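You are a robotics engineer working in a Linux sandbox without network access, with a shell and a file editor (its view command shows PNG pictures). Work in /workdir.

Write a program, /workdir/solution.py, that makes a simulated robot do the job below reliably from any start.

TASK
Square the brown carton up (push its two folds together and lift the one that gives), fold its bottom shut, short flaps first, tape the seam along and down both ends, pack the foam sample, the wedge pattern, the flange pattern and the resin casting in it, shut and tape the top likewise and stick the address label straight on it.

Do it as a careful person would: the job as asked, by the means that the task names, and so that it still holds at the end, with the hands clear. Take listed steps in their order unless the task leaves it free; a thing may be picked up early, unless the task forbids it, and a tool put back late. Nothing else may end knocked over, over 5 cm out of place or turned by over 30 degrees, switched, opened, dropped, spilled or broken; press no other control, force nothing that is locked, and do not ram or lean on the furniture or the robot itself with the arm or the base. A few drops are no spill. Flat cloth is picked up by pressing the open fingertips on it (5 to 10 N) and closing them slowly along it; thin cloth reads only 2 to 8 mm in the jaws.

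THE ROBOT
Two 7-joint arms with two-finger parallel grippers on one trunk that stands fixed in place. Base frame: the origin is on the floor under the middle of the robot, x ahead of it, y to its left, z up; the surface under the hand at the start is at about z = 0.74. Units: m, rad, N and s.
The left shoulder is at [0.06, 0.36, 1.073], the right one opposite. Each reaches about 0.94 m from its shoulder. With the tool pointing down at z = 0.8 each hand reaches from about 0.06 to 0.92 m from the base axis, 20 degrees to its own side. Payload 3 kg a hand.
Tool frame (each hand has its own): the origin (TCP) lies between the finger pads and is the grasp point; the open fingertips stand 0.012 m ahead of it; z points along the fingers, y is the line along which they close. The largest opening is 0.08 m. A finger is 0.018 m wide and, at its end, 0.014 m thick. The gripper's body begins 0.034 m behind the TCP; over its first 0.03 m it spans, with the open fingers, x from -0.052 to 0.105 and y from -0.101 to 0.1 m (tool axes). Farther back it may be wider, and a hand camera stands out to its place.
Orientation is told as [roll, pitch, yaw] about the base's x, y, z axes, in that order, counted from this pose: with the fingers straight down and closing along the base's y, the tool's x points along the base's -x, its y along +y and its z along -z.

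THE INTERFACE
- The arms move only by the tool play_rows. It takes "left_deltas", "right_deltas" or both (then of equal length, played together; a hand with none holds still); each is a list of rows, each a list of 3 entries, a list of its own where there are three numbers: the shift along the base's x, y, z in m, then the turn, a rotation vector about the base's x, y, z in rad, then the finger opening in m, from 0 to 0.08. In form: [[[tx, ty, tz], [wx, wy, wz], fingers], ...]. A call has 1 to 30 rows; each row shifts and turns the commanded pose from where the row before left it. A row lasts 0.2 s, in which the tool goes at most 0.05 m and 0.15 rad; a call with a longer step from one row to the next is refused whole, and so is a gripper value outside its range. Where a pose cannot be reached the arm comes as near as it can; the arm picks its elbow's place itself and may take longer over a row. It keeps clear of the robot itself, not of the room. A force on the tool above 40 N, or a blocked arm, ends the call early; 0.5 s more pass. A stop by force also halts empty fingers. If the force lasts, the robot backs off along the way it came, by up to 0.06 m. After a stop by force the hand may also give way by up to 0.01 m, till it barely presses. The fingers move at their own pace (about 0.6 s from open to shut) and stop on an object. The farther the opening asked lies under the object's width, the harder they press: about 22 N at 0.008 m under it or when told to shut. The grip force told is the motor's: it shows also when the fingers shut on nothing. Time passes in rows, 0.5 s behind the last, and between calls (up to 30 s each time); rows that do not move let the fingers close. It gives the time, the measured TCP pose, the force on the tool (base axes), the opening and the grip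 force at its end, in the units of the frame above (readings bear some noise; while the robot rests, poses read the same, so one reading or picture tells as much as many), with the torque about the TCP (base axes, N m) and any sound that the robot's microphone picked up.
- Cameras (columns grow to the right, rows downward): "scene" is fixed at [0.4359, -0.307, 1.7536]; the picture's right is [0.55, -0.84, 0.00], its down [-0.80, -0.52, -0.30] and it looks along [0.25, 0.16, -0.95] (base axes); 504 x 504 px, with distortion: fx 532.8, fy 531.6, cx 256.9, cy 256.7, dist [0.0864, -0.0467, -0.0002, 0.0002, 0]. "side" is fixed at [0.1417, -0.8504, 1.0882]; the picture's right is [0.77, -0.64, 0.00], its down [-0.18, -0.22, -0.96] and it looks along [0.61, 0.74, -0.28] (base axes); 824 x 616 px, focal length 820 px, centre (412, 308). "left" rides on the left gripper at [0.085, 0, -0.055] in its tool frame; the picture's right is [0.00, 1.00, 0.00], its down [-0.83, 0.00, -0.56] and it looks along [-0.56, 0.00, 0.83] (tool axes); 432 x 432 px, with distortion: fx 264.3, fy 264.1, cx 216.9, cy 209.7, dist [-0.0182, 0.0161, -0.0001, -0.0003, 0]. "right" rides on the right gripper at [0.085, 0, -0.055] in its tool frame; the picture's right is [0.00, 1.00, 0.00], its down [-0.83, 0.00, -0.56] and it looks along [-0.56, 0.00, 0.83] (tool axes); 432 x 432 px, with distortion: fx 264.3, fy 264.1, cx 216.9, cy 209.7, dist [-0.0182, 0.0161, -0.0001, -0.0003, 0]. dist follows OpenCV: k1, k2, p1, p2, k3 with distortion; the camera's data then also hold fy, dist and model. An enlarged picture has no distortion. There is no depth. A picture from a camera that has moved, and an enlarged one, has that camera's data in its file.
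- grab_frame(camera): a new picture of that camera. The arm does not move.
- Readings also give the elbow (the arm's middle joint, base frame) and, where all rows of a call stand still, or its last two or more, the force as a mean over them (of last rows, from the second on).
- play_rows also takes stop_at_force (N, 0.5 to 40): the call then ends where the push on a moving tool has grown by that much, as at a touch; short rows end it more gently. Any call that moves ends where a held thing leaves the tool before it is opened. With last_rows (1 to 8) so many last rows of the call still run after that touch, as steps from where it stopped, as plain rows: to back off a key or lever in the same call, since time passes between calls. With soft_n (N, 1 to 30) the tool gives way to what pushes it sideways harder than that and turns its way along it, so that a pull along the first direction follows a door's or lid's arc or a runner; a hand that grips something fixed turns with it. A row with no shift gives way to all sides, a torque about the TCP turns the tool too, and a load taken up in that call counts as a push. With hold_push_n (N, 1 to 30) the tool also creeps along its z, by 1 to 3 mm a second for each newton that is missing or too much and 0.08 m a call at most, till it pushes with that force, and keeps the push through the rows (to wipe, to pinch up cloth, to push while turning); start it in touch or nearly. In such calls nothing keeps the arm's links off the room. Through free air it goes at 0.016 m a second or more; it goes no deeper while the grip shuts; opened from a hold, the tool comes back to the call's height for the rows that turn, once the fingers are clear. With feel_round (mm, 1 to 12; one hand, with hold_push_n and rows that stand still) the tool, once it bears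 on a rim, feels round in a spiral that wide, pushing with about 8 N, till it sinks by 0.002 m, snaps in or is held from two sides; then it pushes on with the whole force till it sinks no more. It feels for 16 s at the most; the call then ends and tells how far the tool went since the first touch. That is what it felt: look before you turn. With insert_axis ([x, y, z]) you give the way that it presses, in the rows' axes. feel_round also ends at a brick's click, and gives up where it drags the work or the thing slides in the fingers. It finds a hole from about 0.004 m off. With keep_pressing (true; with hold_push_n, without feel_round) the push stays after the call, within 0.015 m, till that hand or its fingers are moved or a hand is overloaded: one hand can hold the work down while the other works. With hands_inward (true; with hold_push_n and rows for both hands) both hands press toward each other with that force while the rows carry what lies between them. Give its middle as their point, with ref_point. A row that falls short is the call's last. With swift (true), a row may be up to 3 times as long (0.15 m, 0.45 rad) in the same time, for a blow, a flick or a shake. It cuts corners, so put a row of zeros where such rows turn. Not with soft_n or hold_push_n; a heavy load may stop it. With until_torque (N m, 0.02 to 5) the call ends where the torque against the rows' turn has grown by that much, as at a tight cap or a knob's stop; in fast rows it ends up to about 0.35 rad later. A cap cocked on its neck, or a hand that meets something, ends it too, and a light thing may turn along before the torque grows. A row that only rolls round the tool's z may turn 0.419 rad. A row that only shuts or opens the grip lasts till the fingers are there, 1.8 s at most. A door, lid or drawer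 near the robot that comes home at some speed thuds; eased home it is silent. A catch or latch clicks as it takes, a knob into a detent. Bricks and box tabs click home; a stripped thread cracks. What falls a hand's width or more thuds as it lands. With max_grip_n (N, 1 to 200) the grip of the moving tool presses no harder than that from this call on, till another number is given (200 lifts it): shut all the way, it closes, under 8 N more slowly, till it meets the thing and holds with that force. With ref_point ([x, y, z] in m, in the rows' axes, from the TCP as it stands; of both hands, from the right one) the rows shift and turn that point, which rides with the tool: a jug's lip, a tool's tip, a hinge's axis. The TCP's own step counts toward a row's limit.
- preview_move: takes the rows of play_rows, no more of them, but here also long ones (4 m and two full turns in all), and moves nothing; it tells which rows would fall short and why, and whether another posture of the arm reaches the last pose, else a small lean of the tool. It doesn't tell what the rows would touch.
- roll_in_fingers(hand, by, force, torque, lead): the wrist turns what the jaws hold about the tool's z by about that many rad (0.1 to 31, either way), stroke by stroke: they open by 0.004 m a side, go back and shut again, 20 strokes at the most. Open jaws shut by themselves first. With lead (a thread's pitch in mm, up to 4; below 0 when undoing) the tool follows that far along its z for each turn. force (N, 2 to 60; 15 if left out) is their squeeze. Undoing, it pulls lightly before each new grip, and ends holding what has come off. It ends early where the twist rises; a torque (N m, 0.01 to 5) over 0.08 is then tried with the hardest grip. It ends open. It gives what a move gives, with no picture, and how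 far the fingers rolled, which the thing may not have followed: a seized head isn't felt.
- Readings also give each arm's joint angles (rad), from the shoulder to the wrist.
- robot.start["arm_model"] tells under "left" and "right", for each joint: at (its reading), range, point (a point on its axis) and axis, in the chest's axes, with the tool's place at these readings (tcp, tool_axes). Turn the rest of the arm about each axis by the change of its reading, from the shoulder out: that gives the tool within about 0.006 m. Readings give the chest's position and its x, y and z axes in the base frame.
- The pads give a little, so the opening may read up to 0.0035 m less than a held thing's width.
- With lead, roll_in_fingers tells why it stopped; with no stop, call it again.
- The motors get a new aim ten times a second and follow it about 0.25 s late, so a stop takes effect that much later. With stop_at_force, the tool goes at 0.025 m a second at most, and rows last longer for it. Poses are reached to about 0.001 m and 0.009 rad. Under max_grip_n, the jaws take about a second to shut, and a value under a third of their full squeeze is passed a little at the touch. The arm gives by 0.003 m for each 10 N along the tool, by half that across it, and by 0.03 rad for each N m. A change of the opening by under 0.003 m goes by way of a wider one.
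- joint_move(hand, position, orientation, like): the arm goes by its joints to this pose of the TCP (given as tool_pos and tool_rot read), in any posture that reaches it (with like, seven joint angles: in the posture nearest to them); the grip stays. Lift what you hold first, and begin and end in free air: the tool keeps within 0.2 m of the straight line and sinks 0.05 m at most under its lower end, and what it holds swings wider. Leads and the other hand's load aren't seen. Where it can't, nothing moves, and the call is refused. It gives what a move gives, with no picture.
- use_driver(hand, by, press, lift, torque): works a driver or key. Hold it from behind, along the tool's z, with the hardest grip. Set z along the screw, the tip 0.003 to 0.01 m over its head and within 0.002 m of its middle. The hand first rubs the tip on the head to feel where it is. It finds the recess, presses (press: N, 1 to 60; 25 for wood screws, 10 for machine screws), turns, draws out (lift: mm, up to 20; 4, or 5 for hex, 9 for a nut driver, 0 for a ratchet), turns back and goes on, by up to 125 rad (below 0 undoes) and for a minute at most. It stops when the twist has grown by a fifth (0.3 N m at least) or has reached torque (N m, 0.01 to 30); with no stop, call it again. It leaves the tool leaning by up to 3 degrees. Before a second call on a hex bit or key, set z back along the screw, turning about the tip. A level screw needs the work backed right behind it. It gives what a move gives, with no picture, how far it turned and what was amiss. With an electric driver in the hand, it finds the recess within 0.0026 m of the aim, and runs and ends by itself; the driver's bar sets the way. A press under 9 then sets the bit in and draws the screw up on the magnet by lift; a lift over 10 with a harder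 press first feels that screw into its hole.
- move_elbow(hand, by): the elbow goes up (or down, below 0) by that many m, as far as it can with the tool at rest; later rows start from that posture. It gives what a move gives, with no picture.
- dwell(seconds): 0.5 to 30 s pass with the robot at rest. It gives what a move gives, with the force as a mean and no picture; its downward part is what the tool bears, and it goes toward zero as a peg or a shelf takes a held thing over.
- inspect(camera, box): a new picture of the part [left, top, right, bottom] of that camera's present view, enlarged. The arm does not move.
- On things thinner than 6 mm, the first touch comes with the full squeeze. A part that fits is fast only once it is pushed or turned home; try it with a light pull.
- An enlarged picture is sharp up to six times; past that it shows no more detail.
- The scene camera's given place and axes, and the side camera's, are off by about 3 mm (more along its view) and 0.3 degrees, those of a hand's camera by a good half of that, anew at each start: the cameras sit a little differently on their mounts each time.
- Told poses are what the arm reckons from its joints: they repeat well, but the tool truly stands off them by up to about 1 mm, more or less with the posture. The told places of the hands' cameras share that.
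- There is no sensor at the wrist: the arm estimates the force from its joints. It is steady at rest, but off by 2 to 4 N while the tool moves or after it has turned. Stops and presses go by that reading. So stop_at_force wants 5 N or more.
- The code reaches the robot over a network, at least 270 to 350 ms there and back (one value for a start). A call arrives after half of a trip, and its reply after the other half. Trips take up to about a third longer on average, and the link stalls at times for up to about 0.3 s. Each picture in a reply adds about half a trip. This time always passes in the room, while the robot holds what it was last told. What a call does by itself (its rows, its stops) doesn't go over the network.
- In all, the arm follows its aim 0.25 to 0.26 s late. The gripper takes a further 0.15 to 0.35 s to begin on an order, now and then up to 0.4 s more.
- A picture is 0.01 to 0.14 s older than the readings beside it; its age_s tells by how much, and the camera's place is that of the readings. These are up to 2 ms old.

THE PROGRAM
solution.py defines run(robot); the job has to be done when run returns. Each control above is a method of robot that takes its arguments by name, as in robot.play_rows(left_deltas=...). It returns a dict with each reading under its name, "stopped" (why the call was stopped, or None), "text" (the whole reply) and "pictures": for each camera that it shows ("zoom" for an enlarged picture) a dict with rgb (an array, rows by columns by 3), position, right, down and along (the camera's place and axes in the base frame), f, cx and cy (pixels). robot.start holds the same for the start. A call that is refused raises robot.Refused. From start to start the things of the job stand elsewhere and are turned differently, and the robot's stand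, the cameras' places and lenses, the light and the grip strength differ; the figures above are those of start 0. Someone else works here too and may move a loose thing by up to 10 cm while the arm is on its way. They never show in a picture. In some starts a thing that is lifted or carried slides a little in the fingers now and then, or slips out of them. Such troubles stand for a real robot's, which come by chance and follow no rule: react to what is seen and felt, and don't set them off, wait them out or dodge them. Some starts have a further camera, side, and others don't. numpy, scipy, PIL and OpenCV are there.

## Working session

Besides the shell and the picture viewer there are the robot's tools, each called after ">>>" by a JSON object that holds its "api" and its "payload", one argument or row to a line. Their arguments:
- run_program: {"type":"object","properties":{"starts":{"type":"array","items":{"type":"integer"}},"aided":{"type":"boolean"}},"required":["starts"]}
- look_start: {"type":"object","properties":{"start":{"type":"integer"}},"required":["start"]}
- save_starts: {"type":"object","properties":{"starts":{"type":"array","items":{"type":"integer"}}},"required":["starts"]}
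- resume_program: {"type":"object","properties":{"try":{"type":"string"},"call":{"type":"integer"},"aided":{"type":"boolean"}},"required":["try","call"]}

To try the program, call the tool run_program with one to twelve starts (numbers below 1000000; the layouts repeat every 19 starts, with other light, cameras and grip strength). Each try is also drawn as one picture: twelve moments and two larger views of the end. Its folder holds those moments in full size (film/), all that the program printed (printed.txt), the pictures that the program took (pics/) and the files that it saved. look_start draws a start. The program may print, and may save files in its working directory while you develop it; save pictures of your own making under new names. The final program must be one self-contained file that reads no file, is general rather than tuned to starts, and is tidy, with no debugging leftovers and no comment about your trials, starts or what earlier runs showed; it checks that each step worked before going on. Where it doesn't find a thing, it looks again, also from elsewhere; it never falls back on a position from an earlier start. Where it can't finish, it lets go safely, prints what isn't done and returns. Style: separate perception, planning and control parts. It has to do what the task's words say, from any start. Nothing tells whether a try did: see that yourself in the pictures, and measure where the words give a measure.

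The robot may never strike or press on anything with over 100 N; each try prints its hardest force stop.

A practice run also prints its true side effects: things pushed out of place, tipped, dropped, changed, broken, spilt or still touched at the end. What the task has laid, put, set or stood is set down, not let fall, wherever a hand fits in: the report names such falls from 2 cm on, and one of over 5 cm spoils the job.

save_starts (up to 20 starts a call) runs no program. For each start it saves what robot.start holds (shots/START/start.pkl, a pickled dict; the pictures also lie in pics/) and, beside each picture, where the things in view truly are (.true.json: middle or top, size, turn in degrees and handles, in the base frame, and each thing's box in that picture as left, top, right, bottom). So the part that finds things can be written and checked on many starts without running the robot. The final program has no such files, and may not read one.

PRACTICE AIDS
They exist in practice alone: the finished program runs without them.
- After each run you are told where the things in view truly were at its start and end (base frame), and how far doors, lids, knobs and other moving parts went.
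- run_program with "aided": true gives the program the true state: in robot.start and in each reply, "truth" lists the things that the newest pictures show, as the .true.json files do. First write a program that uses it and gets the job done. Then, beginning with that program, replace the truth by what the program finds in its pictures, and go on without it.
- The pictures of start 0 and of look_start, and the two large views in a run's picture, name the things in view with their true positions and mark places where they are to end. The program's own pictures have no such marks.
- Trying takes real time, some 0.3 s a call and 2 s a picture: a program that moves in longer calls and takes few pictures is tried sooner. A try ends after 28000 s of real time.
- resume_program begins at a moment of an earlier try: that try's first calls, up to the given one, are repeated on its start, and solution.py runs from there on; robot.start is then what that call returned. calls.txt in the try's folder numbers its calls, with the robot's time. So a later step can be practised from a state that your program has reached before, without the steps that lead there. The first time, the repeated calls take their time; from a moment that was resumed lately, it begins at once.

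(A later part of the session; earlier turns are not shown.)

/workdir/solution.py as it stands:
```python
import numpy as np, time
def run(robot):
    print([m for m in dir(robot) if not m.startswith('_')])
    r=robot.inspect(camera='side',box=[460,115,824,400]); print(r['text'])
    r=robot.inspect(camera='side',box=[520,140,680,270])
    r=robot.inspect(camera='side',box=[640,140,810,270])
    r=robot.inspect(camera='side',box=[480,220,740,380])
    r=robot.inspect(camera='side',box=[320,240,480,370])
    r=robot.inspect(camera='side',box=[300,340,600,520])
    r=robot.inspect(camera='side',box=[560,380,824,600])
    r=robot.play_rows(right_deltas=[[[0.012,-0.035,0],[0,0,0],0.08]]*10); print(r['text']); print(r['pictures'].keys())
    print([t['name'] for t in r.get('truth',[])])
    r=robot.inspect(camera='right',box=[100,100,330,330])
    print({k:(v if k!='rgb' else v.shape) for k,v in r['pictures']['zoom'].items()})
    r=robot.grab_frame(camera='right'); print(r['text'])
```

View /workdir/runs/002_start0/pics/001_zoom.png

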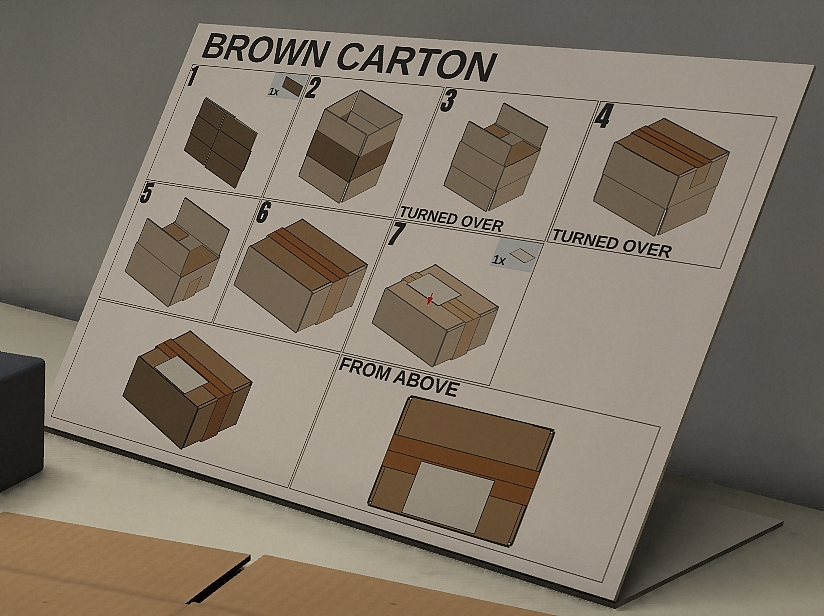

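View /workdir/runs/002_start0/pics/005_zoom.png

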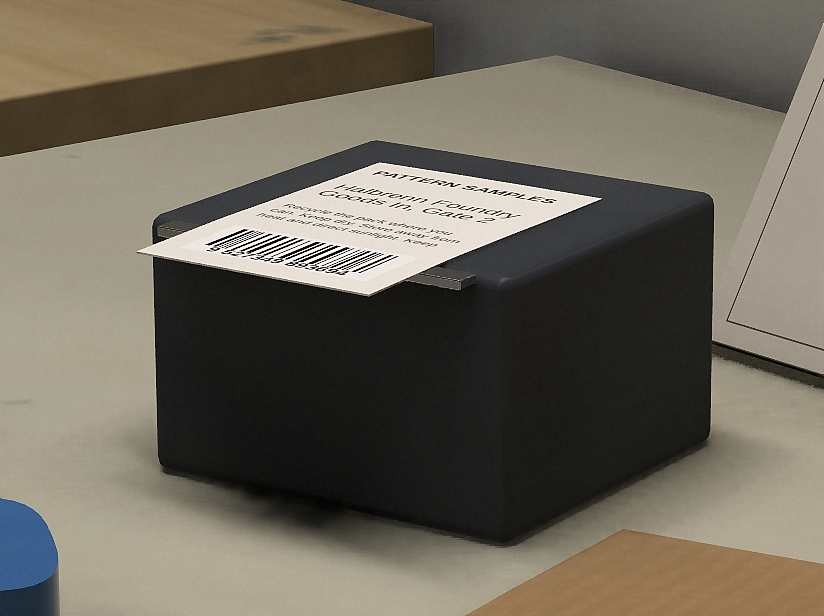

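View /workdir/runs/002_start0/pics/006_zoom.png

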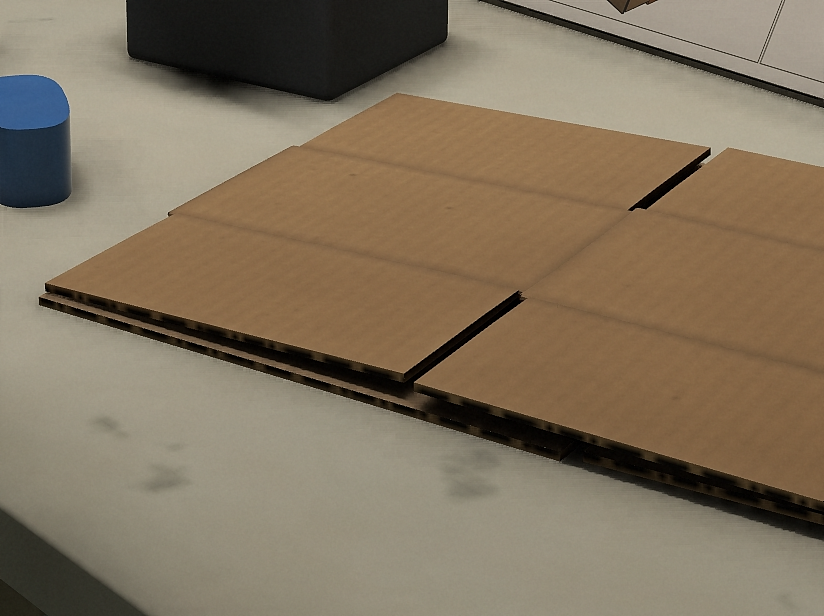

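View /workdir/runs/002_start0/pics/010_zoom.png

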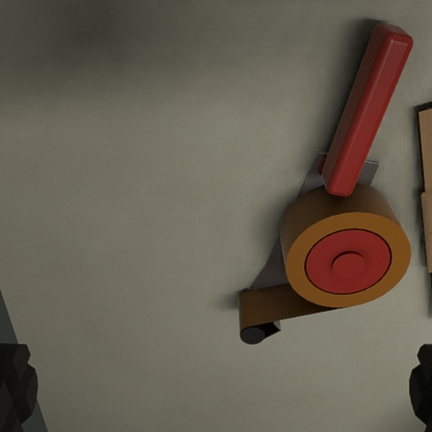

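```bash
cd /workdir; mkdir -p dev; cat > dev/base.py <<'E'
import numpy as np, time, json
from scipy.spatial.transform import Rotation as Rot, Slerp
np.set_printoptions(precision=4,suppress=True,linewidth=160)
DOWN=np.diag([-1.,1,-1])
def V(*a): return np.array(a,float)
def unit(v): v=np.asarray(v,float); return v/np.linalg.norm(v)
def rv(v): return Rot.from_rotvec(v).as_matrix()
def rz(a): return rv([0,0,a])
def ry(a): return rv([0,a,0])
def rx(a): return rv([a,0,0])
def logm(R): return Rot.from_matrix(R).as_rotvec()
rad=np.radians; deg=np.degrees
def frame(z,y=None,x=None):
    z=unit(z)
    if y is not None:
        y=unit(y-z*np.dot(y,z)); x=np.cross(y,z)
    else:
        x=unit(x-z*np.dot(x,z)); y=np.cross(z,x)
    return np.column_stack([x,y,z])
class Bot:
    def __init__(s,robot):
        s.robot=robot; s.r=robot.start; s.cmd={}; s.grip={}; s.truth={}
        for h in('left','right'):
            s.sync(h); w=s.r[h+'_gripper_width']; s.grip[h]=0.0 if s.r[h+'_grip_force']>3 else min(0.08,max(0,w))
        s.take(s.r)
    def take(s,r):
        if 'left_tool_pos' in r: s.r=r
        for t in r.get('truth',[]) or []: s.truth[t['name']]=t
        s.last=r
        return r
    def pose(s,h):
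        return np.array(s.r[h+'_tool_pos']), Rot.from_euler('xyz',s.r[h+'_tool_rot']).as_matrix()@DOWN
    def force(s,h): return np.array(s.r[h+'_ft_force'])
    def sync(s,h): s.cmd[h]=s.pose(h)
    def rows(s,h,way,step,turn):
        p,R=s.cmd[h]; g=s.grip[h]; out=[]
        for w in way:
            p2=p if w[0] is None else np.array(w[0],float); R2=R if len(w)<2 or w[1] is None else w[1]
            if len(w)>2 and w[2] is not None: g=w[2]
            dv=logm(R2@R.T); n=max(1,int(np.ceil(max(np.linalg.norm(p2-p)/step,np.linalg.norm(dv)/turn)-1e-6)))
            if len(w)>3: n=max(n,w[3])
            out+=[[((p2-p)/n).tolist(),(dv/n).tolist(),float(g)]]*n; p,R=p2,R2
        return out,(p,R),g
    def go(s,left=None,right=None,step=0.04,turn=0.14,log='',**kw):
        rows={};end={}
        for h,w in(('left',left),('right',right)):
            if w is not None: rows[h],end[h],s.grip[h]=s.rows(h,w,step,turn)
        n=max(map(len,rows.values()))
        for h in rows: rows[h]=rows[h]+[[[0,0,0],[0,0,0],s.grip[h]]]*(n-len(rows[h]))
        for i in range(0,n,30):
            r=s.take(s.robot.play_rows(**{h+'_deltas':rows[h][i:i+30] for h in rows},**kw))
            if r['stopped']: break
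        for h in rows:
            s.cmd[h]=end[h]; p,R=s.pose(h); e=p-end[h][0]; ea=np.linalg.norm(logm(R@end[h][1].T))
            print(f"[{r['time']:.1f}] {log} {h[0]} p{p} err{e*1000} {ea:.3f} F{s.force(h)} M{np.array(r[h+'_moment'])} w{r[h+'_gripper_width']} g{r[h+'_grip_force']}", 'STOP '+r['stopped'] if r['stopped'] else '')
            if r['stopped'] or kw.get('hold_push_n') or kw.get('soft_n'): s.sync(h)
        for l in r['text'].split('\n'):
            if not l.startswith(('time','left_','right_','chest','left joints','right joints')): print('   >',l)
        return r
    def mv(s,h,p=None,R=None,g=None,n=1,**kw): return s.go(**{h:[(p,R,g,n)]},**kw)
    def pic(s,cam): return s.take(s.robot.grab_frame(camera=cam))['pictures'][cam]
    def zoom(s,cam,box): return s.take(s.robot.inspect(camera=cam,box=[int(b) for b in box]))['pictures']['zoom']
    def state(s,tag=''):
        o=[]
        for t in s.last.get('truth',[]):
            n=t['name'].replace('brown carton','C')
            if 'now' in t: o.append(f"{n[2:]}={t['now']:.0f}")
            elif n in('C','red tape gun','address label') or 'tape' in n: o.append(f"{n}:{t['centre']} y{t['yaw']} t{t['tilt']}")
        print('   T',tag,'; '.join(o))
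CAMP=V(0.085,0,-0.055); CAMZ=unit(V(-0.56,0,0.83))
def look_pose(target,az,el,dist):
    """tool pose whose camera looks at target along azimuth az, elevation el (down)"""
    d=V(np.cos(az)*np.cos(el),np.sin(az)*np.cos(el),-np.sin(el))
    tilt=np.arcsin(0.5593)
    R=rz(az)@ry(-(np.pi/2-el-tilt))@DOWN
    return np.array(target)-d*dist-R@CAMP,R
def project(c,P):
    d=np.atleast_2d(P)-c['position']; x=d@c['right']/(d@c['along']); y=d@c['down']/(d@c['along'])
    if 'dist' in c:
        k1,k2,p1,p2,k3=c['dist']; r2=x*x+y*y; f=1+k1*r2+k2*r2*r2+k3*r2**3
        x,y=x*f+2*p1*x*y+p2*(r2+2*x*x), y*f+p1*(r2+2*y*y)+2*p2*x*y
    return np.stack([c['cx']+c['f']*x,c['cy']+c.get('fy',c['f'])*y],-1)
def rays(c,uv):
    uv=np.atleast_2d(uv).astype(float); xd=(uv[:,0]-c['cx'])/c['f']; yd=(uv[:,1]-c['cy'])/c.get('fy',c['f']); x,y=xd,yd
    if 'dist' in c:
        k1,k2,p1,p2,k3=c['dist']
        for _ in range(8):
            r2=x*x+y*y; f=1+k1*r2+k2*r2*r2+k3*r2**3
            x,y=(xd-2*p1*x*y-p2*(r2+2*x*x))/f,(yd-p1*(r2+2*y*y)-2*p2*x*y)/f
    return np.outer(x,c['right'])+np.outer(y,c['down'])+np.array(c['along'])
def on_z(c,uv,z):
    d=rays(c,uv); return np.array(c['position'])+d*((z-c['position'][2])/d[:,2])[:,None]
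E
cat > mk.sh <<'E'
#!/bin/bash
cat dev/base.py "$@" > solution.py && python3 -m py_compile solution.py
E
chmod +x mk.sh
cat > dev/e1.py <<'E'
def run(robot):
    b=Bot(robot)
    G=V(0.743,-0.609,0.769)
    b.mv('right',V(0.6,-0.6,1.0))
    for tgt,az,el,d in [(G,0,85,0.3),(V(0.83,-0.65,0.77),0,88,0.2),(V(0.83,-0.65,0.77),-60,45,0.22),(V(0.80,-0.65,0.77),60,45,0.22),(V(0.70,-0.62,0.77),80,40,0.22),(V(0.72,-0.6,0.77),0,35,0.25),(V(0.70,-0.6,0.77),-70,40,0.24)]:
        p,R=look_pose(tgt,rad(az),rad(el),d)
        b.go(right=[(b.cmd['right'][0]*[1,1,0]+[0,0,1.0],),(p*[1,1,0]+[0,0,1.0],R),(p,R)])
        c=b.pic('right')
        print(b.truth.get('red tape gun'))
        b.zoom('right',[106,100,326,320])
E
./mk.sh dev/e1.py
```

```text
(no output)
```

>>> {"api": "run_program", "payload": {
  "starts": [0],
  "aided": true
}}

```text
start 0: the program ran to its end; ended at 18 s after 22 calls; force stops 0; side effects: none; picture: runs/003_start0/film.png
truly, at the start (base frame, m): brown carton middle [0.703, -0.266, 0.742], turned -73.0 degrees; foam sample middle [0.538, 0.03, 0.755], turned -135.0 degrees; brown carton inside top [0.663, -0.278, 0.823], turned -73.0 degrees; wedge pattern middle [0.657, 0.064, 0.753], turned 43.0 degrees; flange pattern middle [0.534, 0.188, 0.755], turned -4.0 degrees; resin casting middle [0.614, -0.091, 0.757], turned -116.0 degrees; address label middle [0.777, -0.039, 0.815], turned -73.0 degrees; brown carton left bottom flap middle [0.613, -0.262, 0.748], turned to 0.0 degrees (shut 90.0, open 0.0); brown carton front bottom flap middle [0.618, -0.292, 0.742], turned to 0.0 degrees (shut 90.0, open 0.0); brown carton back bottom flap middle [0.665, -0.445, 0.751], turned to 0.0 degrees (shut 90.0, open 0.0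); brown carton right bottom flap middle [0.677, -0.472, 0.745], turned to -0.0 degrees (shut 90.0, open 0.0); brown carton left wall middle [0.694, -0.237, 0.748], turned to 2.0 degrees (shut 90.0, open 0.0); brown carton back wall middle [0.75, -0.419, 0.751], turned to 178.0 degrees (shut 90.0, open 0.0); label feeder middle [0.802, -0.031, 0.777], turned -73.0 degrees; brown carton right wall middle [0.759, -0.448, 0.745], turned to 2.0 degrees (shut 90.0, open 0.0)
truly, at the end (base frame, m): brown carton middle [0.703, -0.266, 0.742], turned -73.0 degrees; foam sample middle [0.538, 0.03, 0.755], turned -135.0 degrees; brown carton inside top [0.663, -0.278, 0.823], turned -73.0 degrees; wedge pattern middle [0.657, 0.064, 0.753], turned 43.0 degrees; flange pattern middle [0.534, 0.188, 0.755], turned -4.0 degrees; resin casting middle [0.614, -0.091, 0.757], turned -116.0 degrees; address label middle [0.777, -0.039, 0.815], turned -73.0 degrees; red tape gun middle [0.743, -0.609, 0.769], turned -11.0 degrees; brown carton right bottom flap middle [0.677, -0.472, 0.745], turned to -0.0 degrees (shut 90.0, open 0.0); brown carton back bottom flap middle [0.665, -0.445, 0.751], turned to 0.0 degrees (shut 90.0, open 0.0); brown carton right wall middle [0.759, -0.448, 0.745], turned to 2.0 degrees (shut 90.0, open 0.0); brown carton back wall middle [0.75, -0.419, 0.751], turned to 178.0 degrees (shut 90.0, open 0.0); brown carton right top flap middle [0.84, -0.422, 0.745], turned to -0.0 degrees (shut 90.0, open 0.0); brown carton back top flap middle [0.835, -0.392, 0.751], turned to 0.0 degrees (shut 90.0, open 0.0); label feeder middle [0.802, -0.031, 0.777], turned -73.0 degrees; brown carton front bottom flap middle [0.618, -0.292, 0.742], turned to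 0.0 degrees (shut 90.0, open 0.0)
truly, parts that move: brown carton left bottom flap turns from 90 (shut) to 0 (open) degrees: 0 at the start, 0 to 0 on the way, 0 at the end; brown carton front bottom flap turns from 90 (shut) to 0 (open) degrees: 0 at the start, 0 to 0 on the way, 0 at the end; brown carton back bottom flap turns from 90 (shut) to 0 (open) degrees: 0 at the start, 0 to 0 on the way, 0 at the end; brown carton right bottom flap turns from 90 (shut) to 0 (open) degrees: -0 at the start, -0 to -0 on the way, -0 at the end; brown carton left wall turns from 90 (shut) to 0 (open) degrees: 2 at the start, 2 to 2 on the way, 2 at the end; brown carton back wall turns from 90 (shut) to 0 (open) degrees: 178 at the start, 178 to 178 on the way, 178 at the end; brown carton right wall turns from 90 (shut) to 0 (open) degrees: 2 at the start, 2 to 2 on the way, 2 at the end; brown carton right top flap turns from 90 (shut) to 0 (open) degrees: -0 at the start, -0 to -0 on the way, -0 at the end
 
   > right hand out of reach, approached as far as the arm can: row 1 (row 1: the arm is stretched; short by 0.011 m and 0.0 rad)
{'name': 'red tape gun', 'centre': [0.743, -0.609, 0.769], 'size': [0.307, 0.125, 0.058], 'yaw': -11.0, 'tilt': 0, 'foot_top_z': [0.74, 0.798], 'handles': [[0.648, -0.607, 0.769]]}
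[8.8]  r p[ 0.7231 -0.6059  1.0205] err[-76.0822  -9.278  132.7194] 1.182 F[ 1.8  0.1 -2.3] M[-0.21  0.35  0.01] w0.0799 g0.0 
   > right hand out of reach, approached as far as the arm can: row 1 (row 1: the arm is stretched; short by 0.021 m and 0.0 rad)
{'name': 'red tape gun', 'centre': [0.743, -0.609, 0.769], 'size': [0.307, 0.125, 0.058], 'yaw': -11.0, 'tilt': 0, 'foot_top_z': [0.74, 0.798], 'handles': [[0.648, -0.607, 0.769]]}
[10.8]  r p[ 0.7219 -0.6055  1.0231] err[-47.2822  97.878  135.3194] 1.186 F[ 2.1 -0.5 -1.3] M[-0.06  0.38  0.  ] w0.0799 g0.0 
   > right hand out of reach, approached as far as the arm can: row 1 (row 1: the arm is stretched; short by 0.034 m and 0.0 rad)
{'name': 'red tape gun', 'centre': [0.743, -0.609, 0.769], 'size': [0.307, 0.125, 0.058], 'yaw': -11.0, 'tilt': 0, 'foot_top_z': [0.74, 0.798], 'handles': [[0.648, -0.607, 0.769]]}
[12.7]  r p[ 0.722  -0.6059  1.0275] err[ 34.4447  84.6775 145.5395] 1.524 F[ 1.9 -0.4 -1.6] M[ 0.    0.35 -0.07] w0.0799 g0.0 
   > right hand out of reach, approached as far as the arm can: row 1 (row 1: the arm is stretched; short by 0.033 m and 0.0 rad)
{'name': 'red tape gun', 'centre': [0.743, -0.609, 0.769], 'size': [0.307, 0.125, 0.058], 'yaw': -11.0, 'tilt': 0, 'foot_top_z': [0.74, 0.798], 'handles': [[0.648, -0.607, 0.769]]}
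[14.7]  r p[ 0.7195 -0.6043  1.0365] err[105.2261  -4.3    144.0043] 0.752 F[ 1.2 -1.2 -1.6] M[0.09 0.3  0.02] w0.0799 g0.2 
   > right hand out of reach, approached as far as the arm can: row 1 (row 1: the arm is stretched; short by 0.03 m and 0.0 rad)
{'name': 'red tape gun', 'centre': [0.743, -0.609, 0.769], 'size': [0.307, 0.125, 0.058], 'yaw': -11.0, 'tilt': 0, 'foot_top_z': [0.74, 0.798], 'handles': [[0.648, -0.607, 0.769]]}
[16.7]  r p[ 0.7181 -0.6041  1.041 ] err[ 47.8514 -85.8412 146.1837] 1.370 F[ 1.7 -0.6 -1.6] M[0.04 0.44 0.07] w0.0799 g0.1 
   > right hand out of reach, approached as far as the arm can: row 1 (row 1: the arm is stretched; short by 0.032 m and 0.0 rad)
{'name': 'red tape gun', 'centre': [0.743, -0.609, 0.769], 'size': [0.307, 0.125, 0.058], 'yaw': -11.0, 'tilt': 0, 'foot_top_z': [0.74, 0.798], 'handles': [[0.648, -0.607, 0.769]]}
```

```bash
cd /workdir; cat > mont.py <<'E'
import sys,glob
from PIL import Image,ImageDraw
# usage: mont.py out cols width files...
out,cols,w=sys.argv[1],int(sys.argv[2]),int(sys.argv[3]); fs=sys.argv[4:]
ims=[Image.open(f).convert('RGB') for f in fs]
ims=[im.resize((w,int(im.height*w/im.width)),Image.LANCZOS) for im in ims]
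h=max(i.height for i in ims); rows=(len(ims)+cols-1)//cols
W=Image.new('RGB',(w*cols,h*rows))
for k,(im,f) in enumerate(zip(ims,fs)):
    ImageDraw.Draw(im).text((3,3),f.split('/')[-1][:-4],fill=(255,255,0)); W.paste(im,((k%cols)*w,(k//cols)*h))
W.save(out)
E
d=$(ls -d runs/* | tail -1); python3 mont.py v/m.png 4 432 $d/pics/*zoom.png; cat $d/printed.txt | cut -c1-260
```

```text
[2.1]  r p[ 0.6    -0.6007  1.0003] err[ 0.  -0.7  0.3] 0.004 F[ 1.  -1.  -0.3] M[-0.09  0.19 -0.1 ] w0.0799 g0.1 
[4.6]  r p[ 0.7254 -0.6075  0.9993] err[-39.1199   1.5     20.7607] 0.113 F[ 2.4 -0.4 -1.8] M[ 0.    0.36 -0.01] w0.0799 g0.0 
   > right hand out of reach, approached as far as the arm can: row 5 (row 5: the arm is stretched; short by 0.006 m and 0.017 rad)
{'name': 'red tape gun', 'centre': [0.743, -0.609, 0.769], 'size': [0.307, 0.125, 0.058], 'yaw': -11.0, 'tilt': 0, 'foot_top_z': [0.74, 0.798], 'handles': [[0.648, -0.607, 0.769]]}
[6.6]  r p[ 0.7251 -0.6063  1.0097] err[-140.8468   43.7     131.5132] 0.170 F[ 1.2 -0.2 -1.3] M[-0.03  0.21  0.01] w0.0799 g0.1 
   > right hand out of reach, approached as far as the arm can: row 1 (row 1: the arm is stretched; short by 0.011 m and 0.0 rad)
{'name': 'red tape gun', 'centre': [0.743, -0.609, 0.769], 'size': [0.307, 0.125, 0.058], 'yaw': -11.0, 'tilt': 0, 'foot_top_z': [0.74, 0.798], 'handles': [[0.648, -0.607, 0.769]]}
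[8.8]  r p[ 0.7231 -0.6059  1.0205] err[-76.0822  -9.278  132.7194] 1.182 F[ 1.8  0.1 -2.3] M[-0.21  0.35  0.01] w0.0799 g0.0 
   > right hand out of reach, approached as far as the arm can: row 1 (row 1: the arm is stretched; short by 0.021 m and 0.0 rad)
{'name': 'red tape gun', 'centre': [0.743, -0.609, 0.769], 'size': [0.307, 0.125, 0.058], 'yaw': -11.0, 'tilt': 0, 'foot_top_z': [0.74, 0.798], 'handles': [[0.648, -0.607, 0.769]]}
[10.8]  r p[ 0.7219 -0.6055  1.0231] err[-47.2822  97.878  135.3194] 1.186 F[ 2.1 -0.5 -1.3] M[-0.06  0.38  0.  ] w0.0799 g0.0 
   > right hand out of reach, approached as far as the arm can: row 1 (row 1: the arm is stretched; short by 0.034 m and 0.0 rad)
{'name': 'red tape gun', 'centre': [0.743, -0.609, 0.769], 'size': [0.307, 0.125, 0.058], 'yaw': -11.0, 'tilt': 0, 'foot_top_z': [0.74, 0.798], 'handles': [[0.648, -0.607, 0.769]]}
[12.7]  r p[ 0.722  -0.6059  1.0275] err[ 34.4447  84.6775 145.5395] 1.524 F[ 1.9 -0.4 -1.6] M[ 0.    0.35 -0.07] w0.0799 g0.0 
   > right hand out of reach, approached as far as the arm can: row 1 (row 1: the arm is stretched; short by 0.033 m and 0.0 rad)
{'name': 'red tape gun', 'centre': [0.743, -0.609, 0.769], 'size': [0.307, 0.125, 0.058], 'yaw': -11.0, 'tilt': 0, 'foot_top_z': [0.74, 0.798], 'handles': [[0.648, -0.607, 0.769]]}
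[14.7]  r p[ 0.7195 -0.6043  1.0365] err[105.2261  -4.3    144.0043] 0.752 F[ 1.2 -1.2 -1.6] M[0.09 0.3  0.02] w0.0799 g0.2 
   > right hand out of reach, approached as far as the arm can: row 1 (row 1: the arm is stretched; short by 0.03 m and 0.0 rad)
{'name': 'red tape gun', 'centre': [0.743, -0.609, 0.769], 'size': [0.307, 0.125, 0.058], 'yaw': -11.0, 'tilt': 0, 'foot_top_z': [0.74, 0.798], 'handles': [[0.648, -0.607, 0.769]]}
[16.7]  r p[ 0.7181 -0.6041  1.041 ] err[ 47.8514 -85.8412 146.1837] 1.370 F[ 1.7 -0.6 -1.6] M[0.04 0.44 0.07] w0.0799 g0.1 
   > right hand out of reach, approached as far as the arm can: row 1 (row 1: the arm is stretched; short by 0.032 m and 0.0 rad)
{'name': 'red tape gun', 'centre': [0.743, -0.609, 0.769], 'size': [0.307, 0.125, 0.058], 'yaw': -11.0, 'tilt': 0, 'foot_top_z': [0.74, 0.798], 'handles': [[0.648, -0.607, 0.769]]}
```

View /workdir/v/m.png

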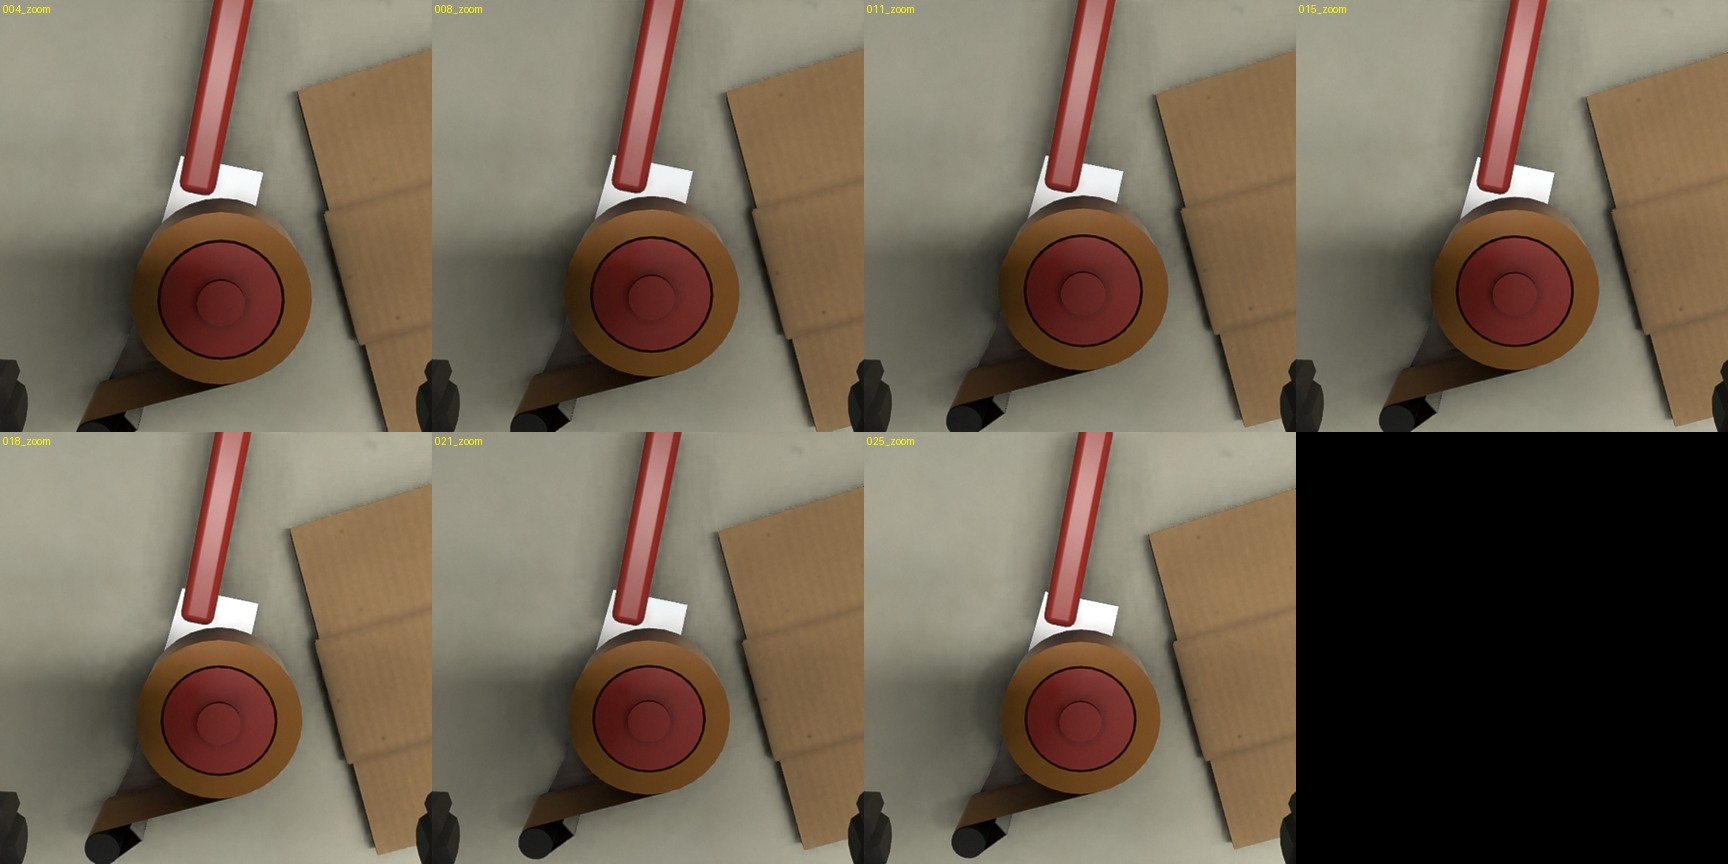

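```bash
cd /workdir; python3 - <<'E'
import re
s=open('dev/base.py').read()
s=s.replace("class Bot:","""_LOG=[]
def log_(*a):
    with open('log.txt','a') as f: f.write(' '.join(str(x) for x in a)+'\\n')
class Bot:""")
s=s.replace("print(","log_(")
open('dev/base.py','w').write(s)
E
cat > dev/e1.py <<'E'
def run(robot):
    b=Bot(robot)
    H=V(0.648,-0.607,0.769); R=rz(rad(-11))@DOWN
    b.go(right=[(H+[0,0,0.15],R,0.06),(H+[0,0,0.03],R)])
    b.mv('right',H,step=0.01)
    b.mv('right',g=0.0,n=4)
    b.mv('right',H+[0,0,0.2],step=0.02)
    b.pic('right'); b.state()
    # show to side camera
    R2=rz(rad(45))@DOWN
    b.mv('right',V(0.40,-0.50,0.96),rz(rad(-40))@DOWN)
    c=b.pic('side'); b.state()
    R3=rz(rad(-40))@rx(rad(-90))@DOWN
    b.mv('right',V(0.42,-0.40,1.0),R3); c=b.pic('side'); b.state(); log_(b.truth.get('red tape gun'))
    b.mv('right',V(0.48,-0.28,0.86),rz(rad(40))@DOWN)
    b.pic('scene');b.state()
    tip=b.pose('right')[0]+rz(rad(51))@V(0.2,-0.06,0)
    log_(tip)
    for az,el,d in[(-50,75,0.2),(-70,40,0.16),(-110,35,0.16),(-20,30,0.16)]:
        p,R=look_pose(tip,rad(az),rad(el),d+0.03)
        b.go(left=[(p+[0,0,0.05],R),(p,R)])
        b.pic('left'); b.zoom('left',[136,130,296,290])
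E
./mk.sh dev/e1.py
```

```text
(no output)
```

>>> {"api": "run_program", "payload": {
  "starts": [0],
  "aided": true
}}

```text
start 0: the program ran to its end; ended at 36 s after 23 calls; force stops 0; side effects: tape gun is still touched; picture: runs/004_start0/film.png
truly, at the start (base frame, m): brown carton middle [0.703, -0.266, 0.742], turned -73.0 degrees; foam sample middle [0.538, 0.03, 0.755], turned -135.0 degrees; brown carton inside top [0.663, -0.278, 0.823], turned -73.0 degrees; wedge pattern middle [0.657, 0.064, 0.753], turned 43.0 degrees; flange pattern middle [0.534, 0.188, 0.755], turned -4.0 degrees; resin casting middle [0.614, -0.091, 0.757], turned -116.0 degrees; address label middle [0.777, -0.039, 0.815], turned -73.0 degrees; brown carton left bottom flap middle [0.613, -0.262, 0.748], turned to 0.0 degrees (shut 90.0, open 0.0); brown carton front bottom flap middle [0.618, -0.292, 0.742], turned to 0.0 degrees (shut 90.0, open 0.0); brown carton back bottom flap middle [0.665, -0.445, 0.751], turned to 0.0 degrees (shut 90.0, open 0.0); brown carton right bottom flap middle [0.677, -0.472, 0.745], turned to -0.0 degrees (shut 90.0, open 0.0); brown carton left wall middle [0.694, -0.237, 0.748], turned to 2.0 degrees (shut 90.0, open 0.0); brown carton back wall middle [0.75, -0.419, 0.751], turned to 178.0 degrees (shut 90.0, open 0.0); label feeder middle [0.802, -0.031, 0.777], turned -73.0 degrees; brown carton right wall middle [0.759, -0.448, 0.745], turned to 2.0 degrees (shut 90.0, open 0.0)
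truly, at the end (base frame, m): brown carton middle [0.811, -0.21, 0.742], turned -84.0 degrees; foam sample middle [0.538, 0.03, 0.755], turned -135.0 degrees; brown carton inside top [0.769, -0.214, 0.824], turned -84.0 degrees; wedge pattern middle [0.657, 0.064, 0.753], turned 43.0 degrees; flange pattern middle [0.534, 0.188, 0.755], turned -4.0 degrees; resin casting middle [0.614, -0.091, 0.757], turned -116.0 degrees; address label middle [0.777, -0.039, 0.815], turned -73.0 degrees; red tape gun middle [0.532, -0.216, 0.823], turned 39.0 degrees; brown carton front bottom flap middle [0.722, -0.22, 0.742], turned to 0.1 degrees (shut 90.0, open 0.0); brown carton left bottom flap middle [0.723, -0.189, 0.749], turned to 0.0 degrees (shut 90.0, open 0.0); brown carton back bottom flap middle [0.74, -0.379, 0.751], turned to 0.5 degrees (shut 90.0, open 0.0); brown carton right bottom flap middle [0.747, -0.408, 0.745], turned to -0.1 degrees (shut 90.0, open 0.0); label feeder middle [0.802, -0.031, 0.777], turned -73.0 degrees; brown carton left wall middle [0.807, -0.18, 0.748], turned to 2.0 degrees (shut 90.0, open 0.0); brown carton back wall middle [0.828, -0.369, 0.751], turned to 178.0 degrees (shut 90.0, open 0.0); brown carton right wall middle [0.831, -0.399, 0.745], turned to 2.0 degrees (shut 90.0, open 0.0)
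truly, parts that move: brown carton left bottom flap turns from 90 (shut) to 0 (open) degrees: 0 at the start, 0 to 0 on the way, 0 at the end; brown carton front bottom flap turns from 90 (shut) to 0 (open) degrees: 0 at the start, 0 to 0.1 on the way, 0.1 at the end; brown carton back bottom flap turns from 90 (shut) to 0 (open) degrees: 0 at the start, 0 to 0.5 on the way, 0.5 at the end; brown carton right bottom flap turns from 90 (shut) to 0 (open) degrees: -0 at the start, -0.1 to -0 on the way, -0.1 at the end; brown carton left wall turns from 90 (shut) to 0 (open) degrees: 2 at the start, 2 to 2 on the way, 2 at the end; brown carton back wall turns from 90 (shut) to 0 (open) degrees: 178 at the start, 178 to 178 on the way, 178 at the end; brown carton right wall turns from 90 (shut) to 0 (open) degrees: 2 at the start, 2 to 2 on the way, 2 at the end; brown carton right top flap turns from 90 (shut) to 0 (open) degrees: -0 at the start, -0 to -0 on the way, -0 at the end
```

```bash
cd /workdir; d=$(ls -d runs/* | tail -1); ls $d $d/pics | tr '\n' ' '; python3 mont.py v/m.png 4 432 $(ls $d/pics/*.png | grep -v 000_); cat $d/log.txt | cut -c1-220
```

```text
runs/004_start0: calls.txt film film.png log.txt pics printed.txt solution.py  runs/004_start0/pics: 000_left.json 000_left.png 000_right.json 000_right.png 000_scene.json 000_scene.png 000_side.json 000_side.png 006_right.json 006_right.png 009_side.json 009_side.png 011_side.json 011_side.png 014_scene.json 014_scene.png 016_left.json 016_left.png 017_zoom.json 017_zoom.png 020_left.json 020_left.png 021_zoom.json 021_zoom.png 023_left.json 023_left.png 024_zoom.json 024_zoom.png 027_left.json 027_left.png 028_zoom.json 028_zoom.png [3.2]  r p[ 0.6484 -0.6073  0.7987] err[ 0.4 -0.3 -0.3] 0.003 F[ 1.4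 -0.5 -0.5] M[-0.1   0.28  0.02] w0.0599 g0.0 
[4.7]  r p[ 0.6483 -0.607   0.7691] err[0.3 0.  0.1] 0.004 F[1.8 0.2 1. ] M[-0.11  0.3   0.08] w0.0599 g0.2 
[6.9]  r p[ 0.6479 -0.6073  0.769 ] err[-0.1 -0.3  0. ] 0.003 F[ 1.3 -1.7  0. ] M[ 0.04  0.06 -0.08] w0.0218 g22.1 
[9.7]  r p[ 0.6477 -0.6076  0.9687] err[-0.3 -0.6 -0.3] 0.011 F[ 1.5 -0.3 -5.2] M[-0.11  0.54 -0.04] w0.0218 g22.6 
   T  C:[0.703, -0.266, 0.742] y-73.0 t0; address label:[0.777, -0.039, 0.815] y-73.0 t0; red tape gun:[0.718, -0.604, 0.905] y-11.0 t42; right bottom flap=-0; back bottom flap=0; right wall=2; back wall=178; right top f
[12.6]  r p[ 0.399  -0.4998  0.9594] err[-1.   0.2 -0.6] 0.010 F[ 2.  -0.6 -4.6] M[ 0.2   0.65 -0.07] w0.0218 g22.6 
   T  C:[0.703, -0.266, 0.742] y-73.0 t0; address label:[0.777, -0.039, 0.815] y-73.0 t0; red tape gun:[0.463, -0.531, 0.896] y-40.0 t42; back bottom flap=0; right bottom flap=-0; front bottom flap=0; left bottom flap=0;
[16.4]  r p[ 0.4216 -0.4003  0.9991] err[ 1.6 -0.3 -0.9] 0.014 F[ 0.7 -0.8 -7.3] M[0.25 0.68 0.08] w0.0218 g21.9 
   T  C:[0.703, -0.266, 0.742] y-73.0 t0; address label:[0.777, -0.039, 0.815] y-73.0 t0; red tape gun:[0.432, -0.493, 0.981] y-82.0 t89; front bottom flap=0; left bottom flap=0; back bottom flap=0; right bottom flap=-0;
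{'name': 'red tape gun', 'centre': [0.432, -0.493, 0.981], 'size': [0.307, 0.125, 0.058], 'yaw': -82.0, 'tilt': 89, 'foot_top_z': [0.916, 1.046], 'handles': [[0.419, -0.401, 1.0]]}
[20.7]  r p[ 0.4802 -0.2806  0.8611] err[ 0.2 -0.6  1.1] 0.014 F[ 1.1 -1.6 -1.8] M[-0.03  0.03  0.05] w0.0218 g22.0 
   T  C:[0.811, -0.21, 0.742] y-84.0 t0; address label:[0.777, -0.039, 0.815] y-73.0 t0; red tape gun:[0.532, -0.216, 0.823] y39.0 t23; front bottom flap=0; left bottom flap=0; back bottom flap=0; right bottom flap=-0; l
[ 0.6527 -0.1629  0.8611]
[23.8]  l p[ 0.624  -0.0922  1.0519] err[-30.5724  72.9701  48.3219] 0.216 F[-1.  -1.3 -3.2] M[ 0.47  0.1  -0.24] w0.0799 g0.1 
   > left hand out of reach, approached as far as the arm can: row 7 (row 7: the arm is stretched; short by 0.004 m and 0.017 rad)
[27.5]  l p[ 0.6048 -0.044   1.0027] err[-31.2416  73.1811  48.9231] 0.218 F[-5.4 -1.4  0.4] M[ 0.5  -0.31 -0.04] w0.0799 g0.1 
[30.9]  l p[ 0.6407 -0.0374  0.9973] err[-31.3433  72.365   48.1189] 0.216 F[-3.4 -0.6 -3. ] M[ 0.58 -0.01 -0.27] w0.0799 g0.0 
[35.4]  l p[ 0.5618 -0.0684  0.9922] err[-30.7163  72.6276  48.2851] 0.218 F[-4.  -1.7 -1.3] M[ 0.25 -0.2   0.2 ] w0.0799 g0.1 
```

View /workdir/v/m.png

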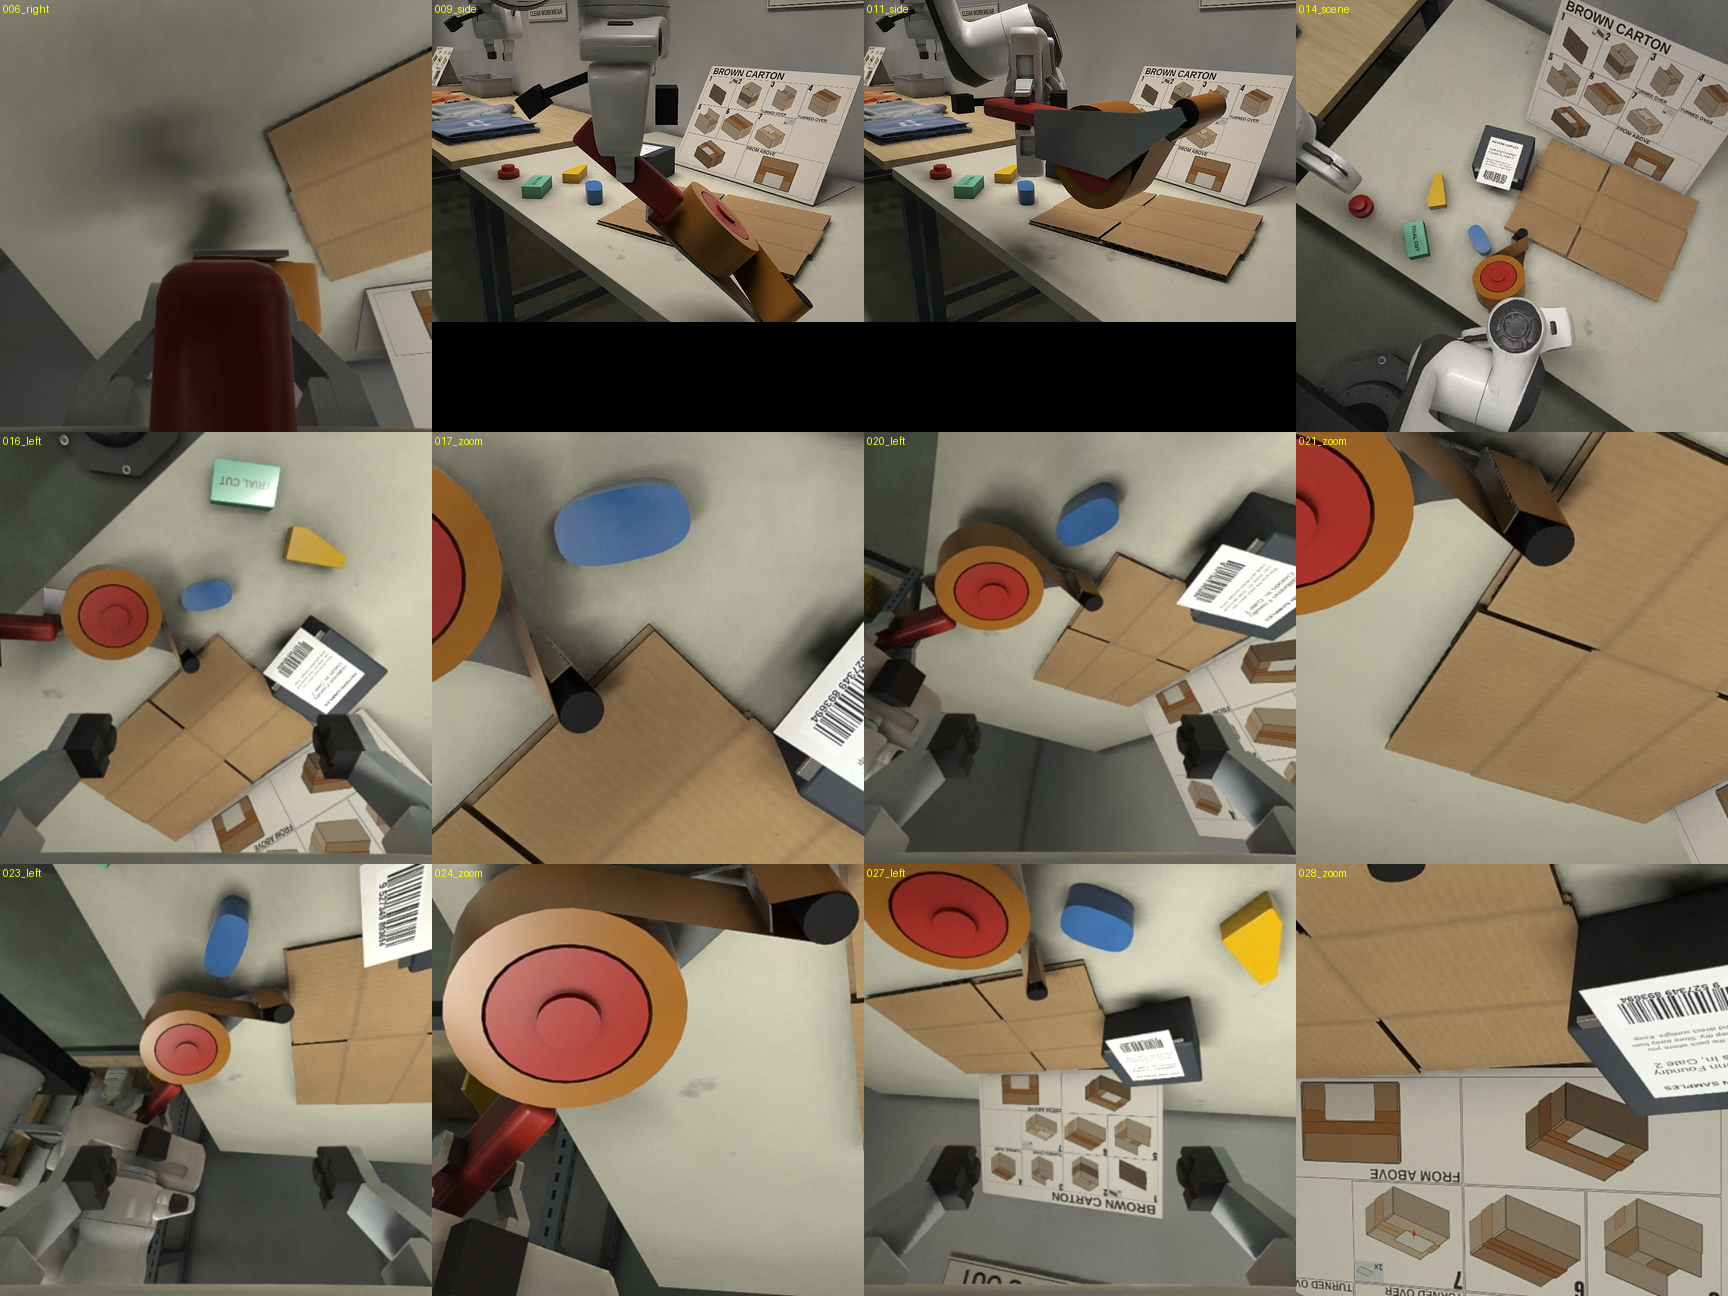

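```bash
cd /workdir; cat > dev/tools.py <<'E'
import sys,json,cv2,numpy as np
sys.path.insert(0,'/workdir/dev')
from base import *
from PIL import Image
def load(f):
    f=f[:-4] if f.endswith('.png') else f
    c=json.load(open(f+'.json'))
    for k in('position','right','down','along','dist'):
        if k in c: c[k]=np.array(c[k],float)
    c['rgb']=np.array(Image.open(f+'.png').convert('RGB')); return c
def ortho(c,o,ex,ey,xr,yr,res,grid=0.01):
    xs=np.arange(xr[0],xr[1],res); ys=np.arange(yr[1],yr[0],-res)
    X,Y=np.meshgrid(xs,ys); P=o+X[...,None]*ex+Y[...,None]*ey
    uv=project(c,P.reshape(-1,3)).reshape(*X.shape,2).astype(np.float32)
    im=cv2.remap(c['rgb'],uv[...,0]-0.5,uv[...,1]-0.5,cv2.INTER_CUBIC).copy()
    if grid:
        ov=im.copy()
        for k in range(int(np.ceil(xr[0]/grid)),int(xr[1]/grid)+1):
            x=int(round((k*grid-xr[0])/res)); cv2.line(ov,(x,0),(x,im.shape[0]),(0,255,255) if k%5 else (255,255,0),1)
            if k%5==0: cv2.putText(im,f'{k*grid*1000:.0f}',(x+2,12),0,0.4,(255,255,0))
        for k in range(int(np.ceil(yr[0]/grid)),int(yr[1]/grid)+1):
            y=int(round((yr[1]-k*grid)/res)); cv2.line(ov,(0,y),(im.shape[1],y),(0,255,255) if k%5 else (255,255,0),1)
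            if k%5==0: cv2.putText(im,f'{k*grid*1000:.0f}',(2,y-2),0,0.4,(255,255,0))
        im=cv2.addWeighted(im,0.8,ov,0.2,0)
    return im
def save(im,f='v/m.png'): Image.fromarray(im).save('/workdir/'+f)
E
ls runs/003_start0/pics | tr '\n' ' '; python3 - <<'E'
import sys; sys.path.insert(0,'dev')
from tools import *
c=load('runs/003_start0/pics/024_right'); z=load('runs/003_start0/pics/025_zoom')
a=rad(-11); ex=V(np.cos(a),np.sin(a),0); ey=V(-np.sin(a),np.cos(a),0)
i1=ortho(z,V(0.648,-0.607,0.794),ex,ey,(-0.08,0.28),(-0.08,0.11),0.0003)
i2=ortho(c,V(0.648,-0.607,0.785),ex,ey,(-0.08,0.28),(-0.08,0.11),0.0003)
save(np.vstack([i1,i2]))
E
```

```text
000_left.json 000_left.png 000_right.json 000_right.png 000_scene.json 000_scene.png 000_side.json 000_side.png 003_right.json 003_right.png 004_zoom.json 004_zoom.png 007_right.json 007_right.png 008_zoom.json 008_zoom.png 010_right.json 010_right.png 011_zoom.json 011_zoom.png 014_right.json 014_right.png 015_zoom.json 015_zoom.png 017_right.json 017_right.png 018_zoom.json 018_zoom.png 020_right.json 020_right.png 021_zoom.json 021_zoom.png 024_right.json 024_right.png 025_zoom.json 025_zoom.png 
```

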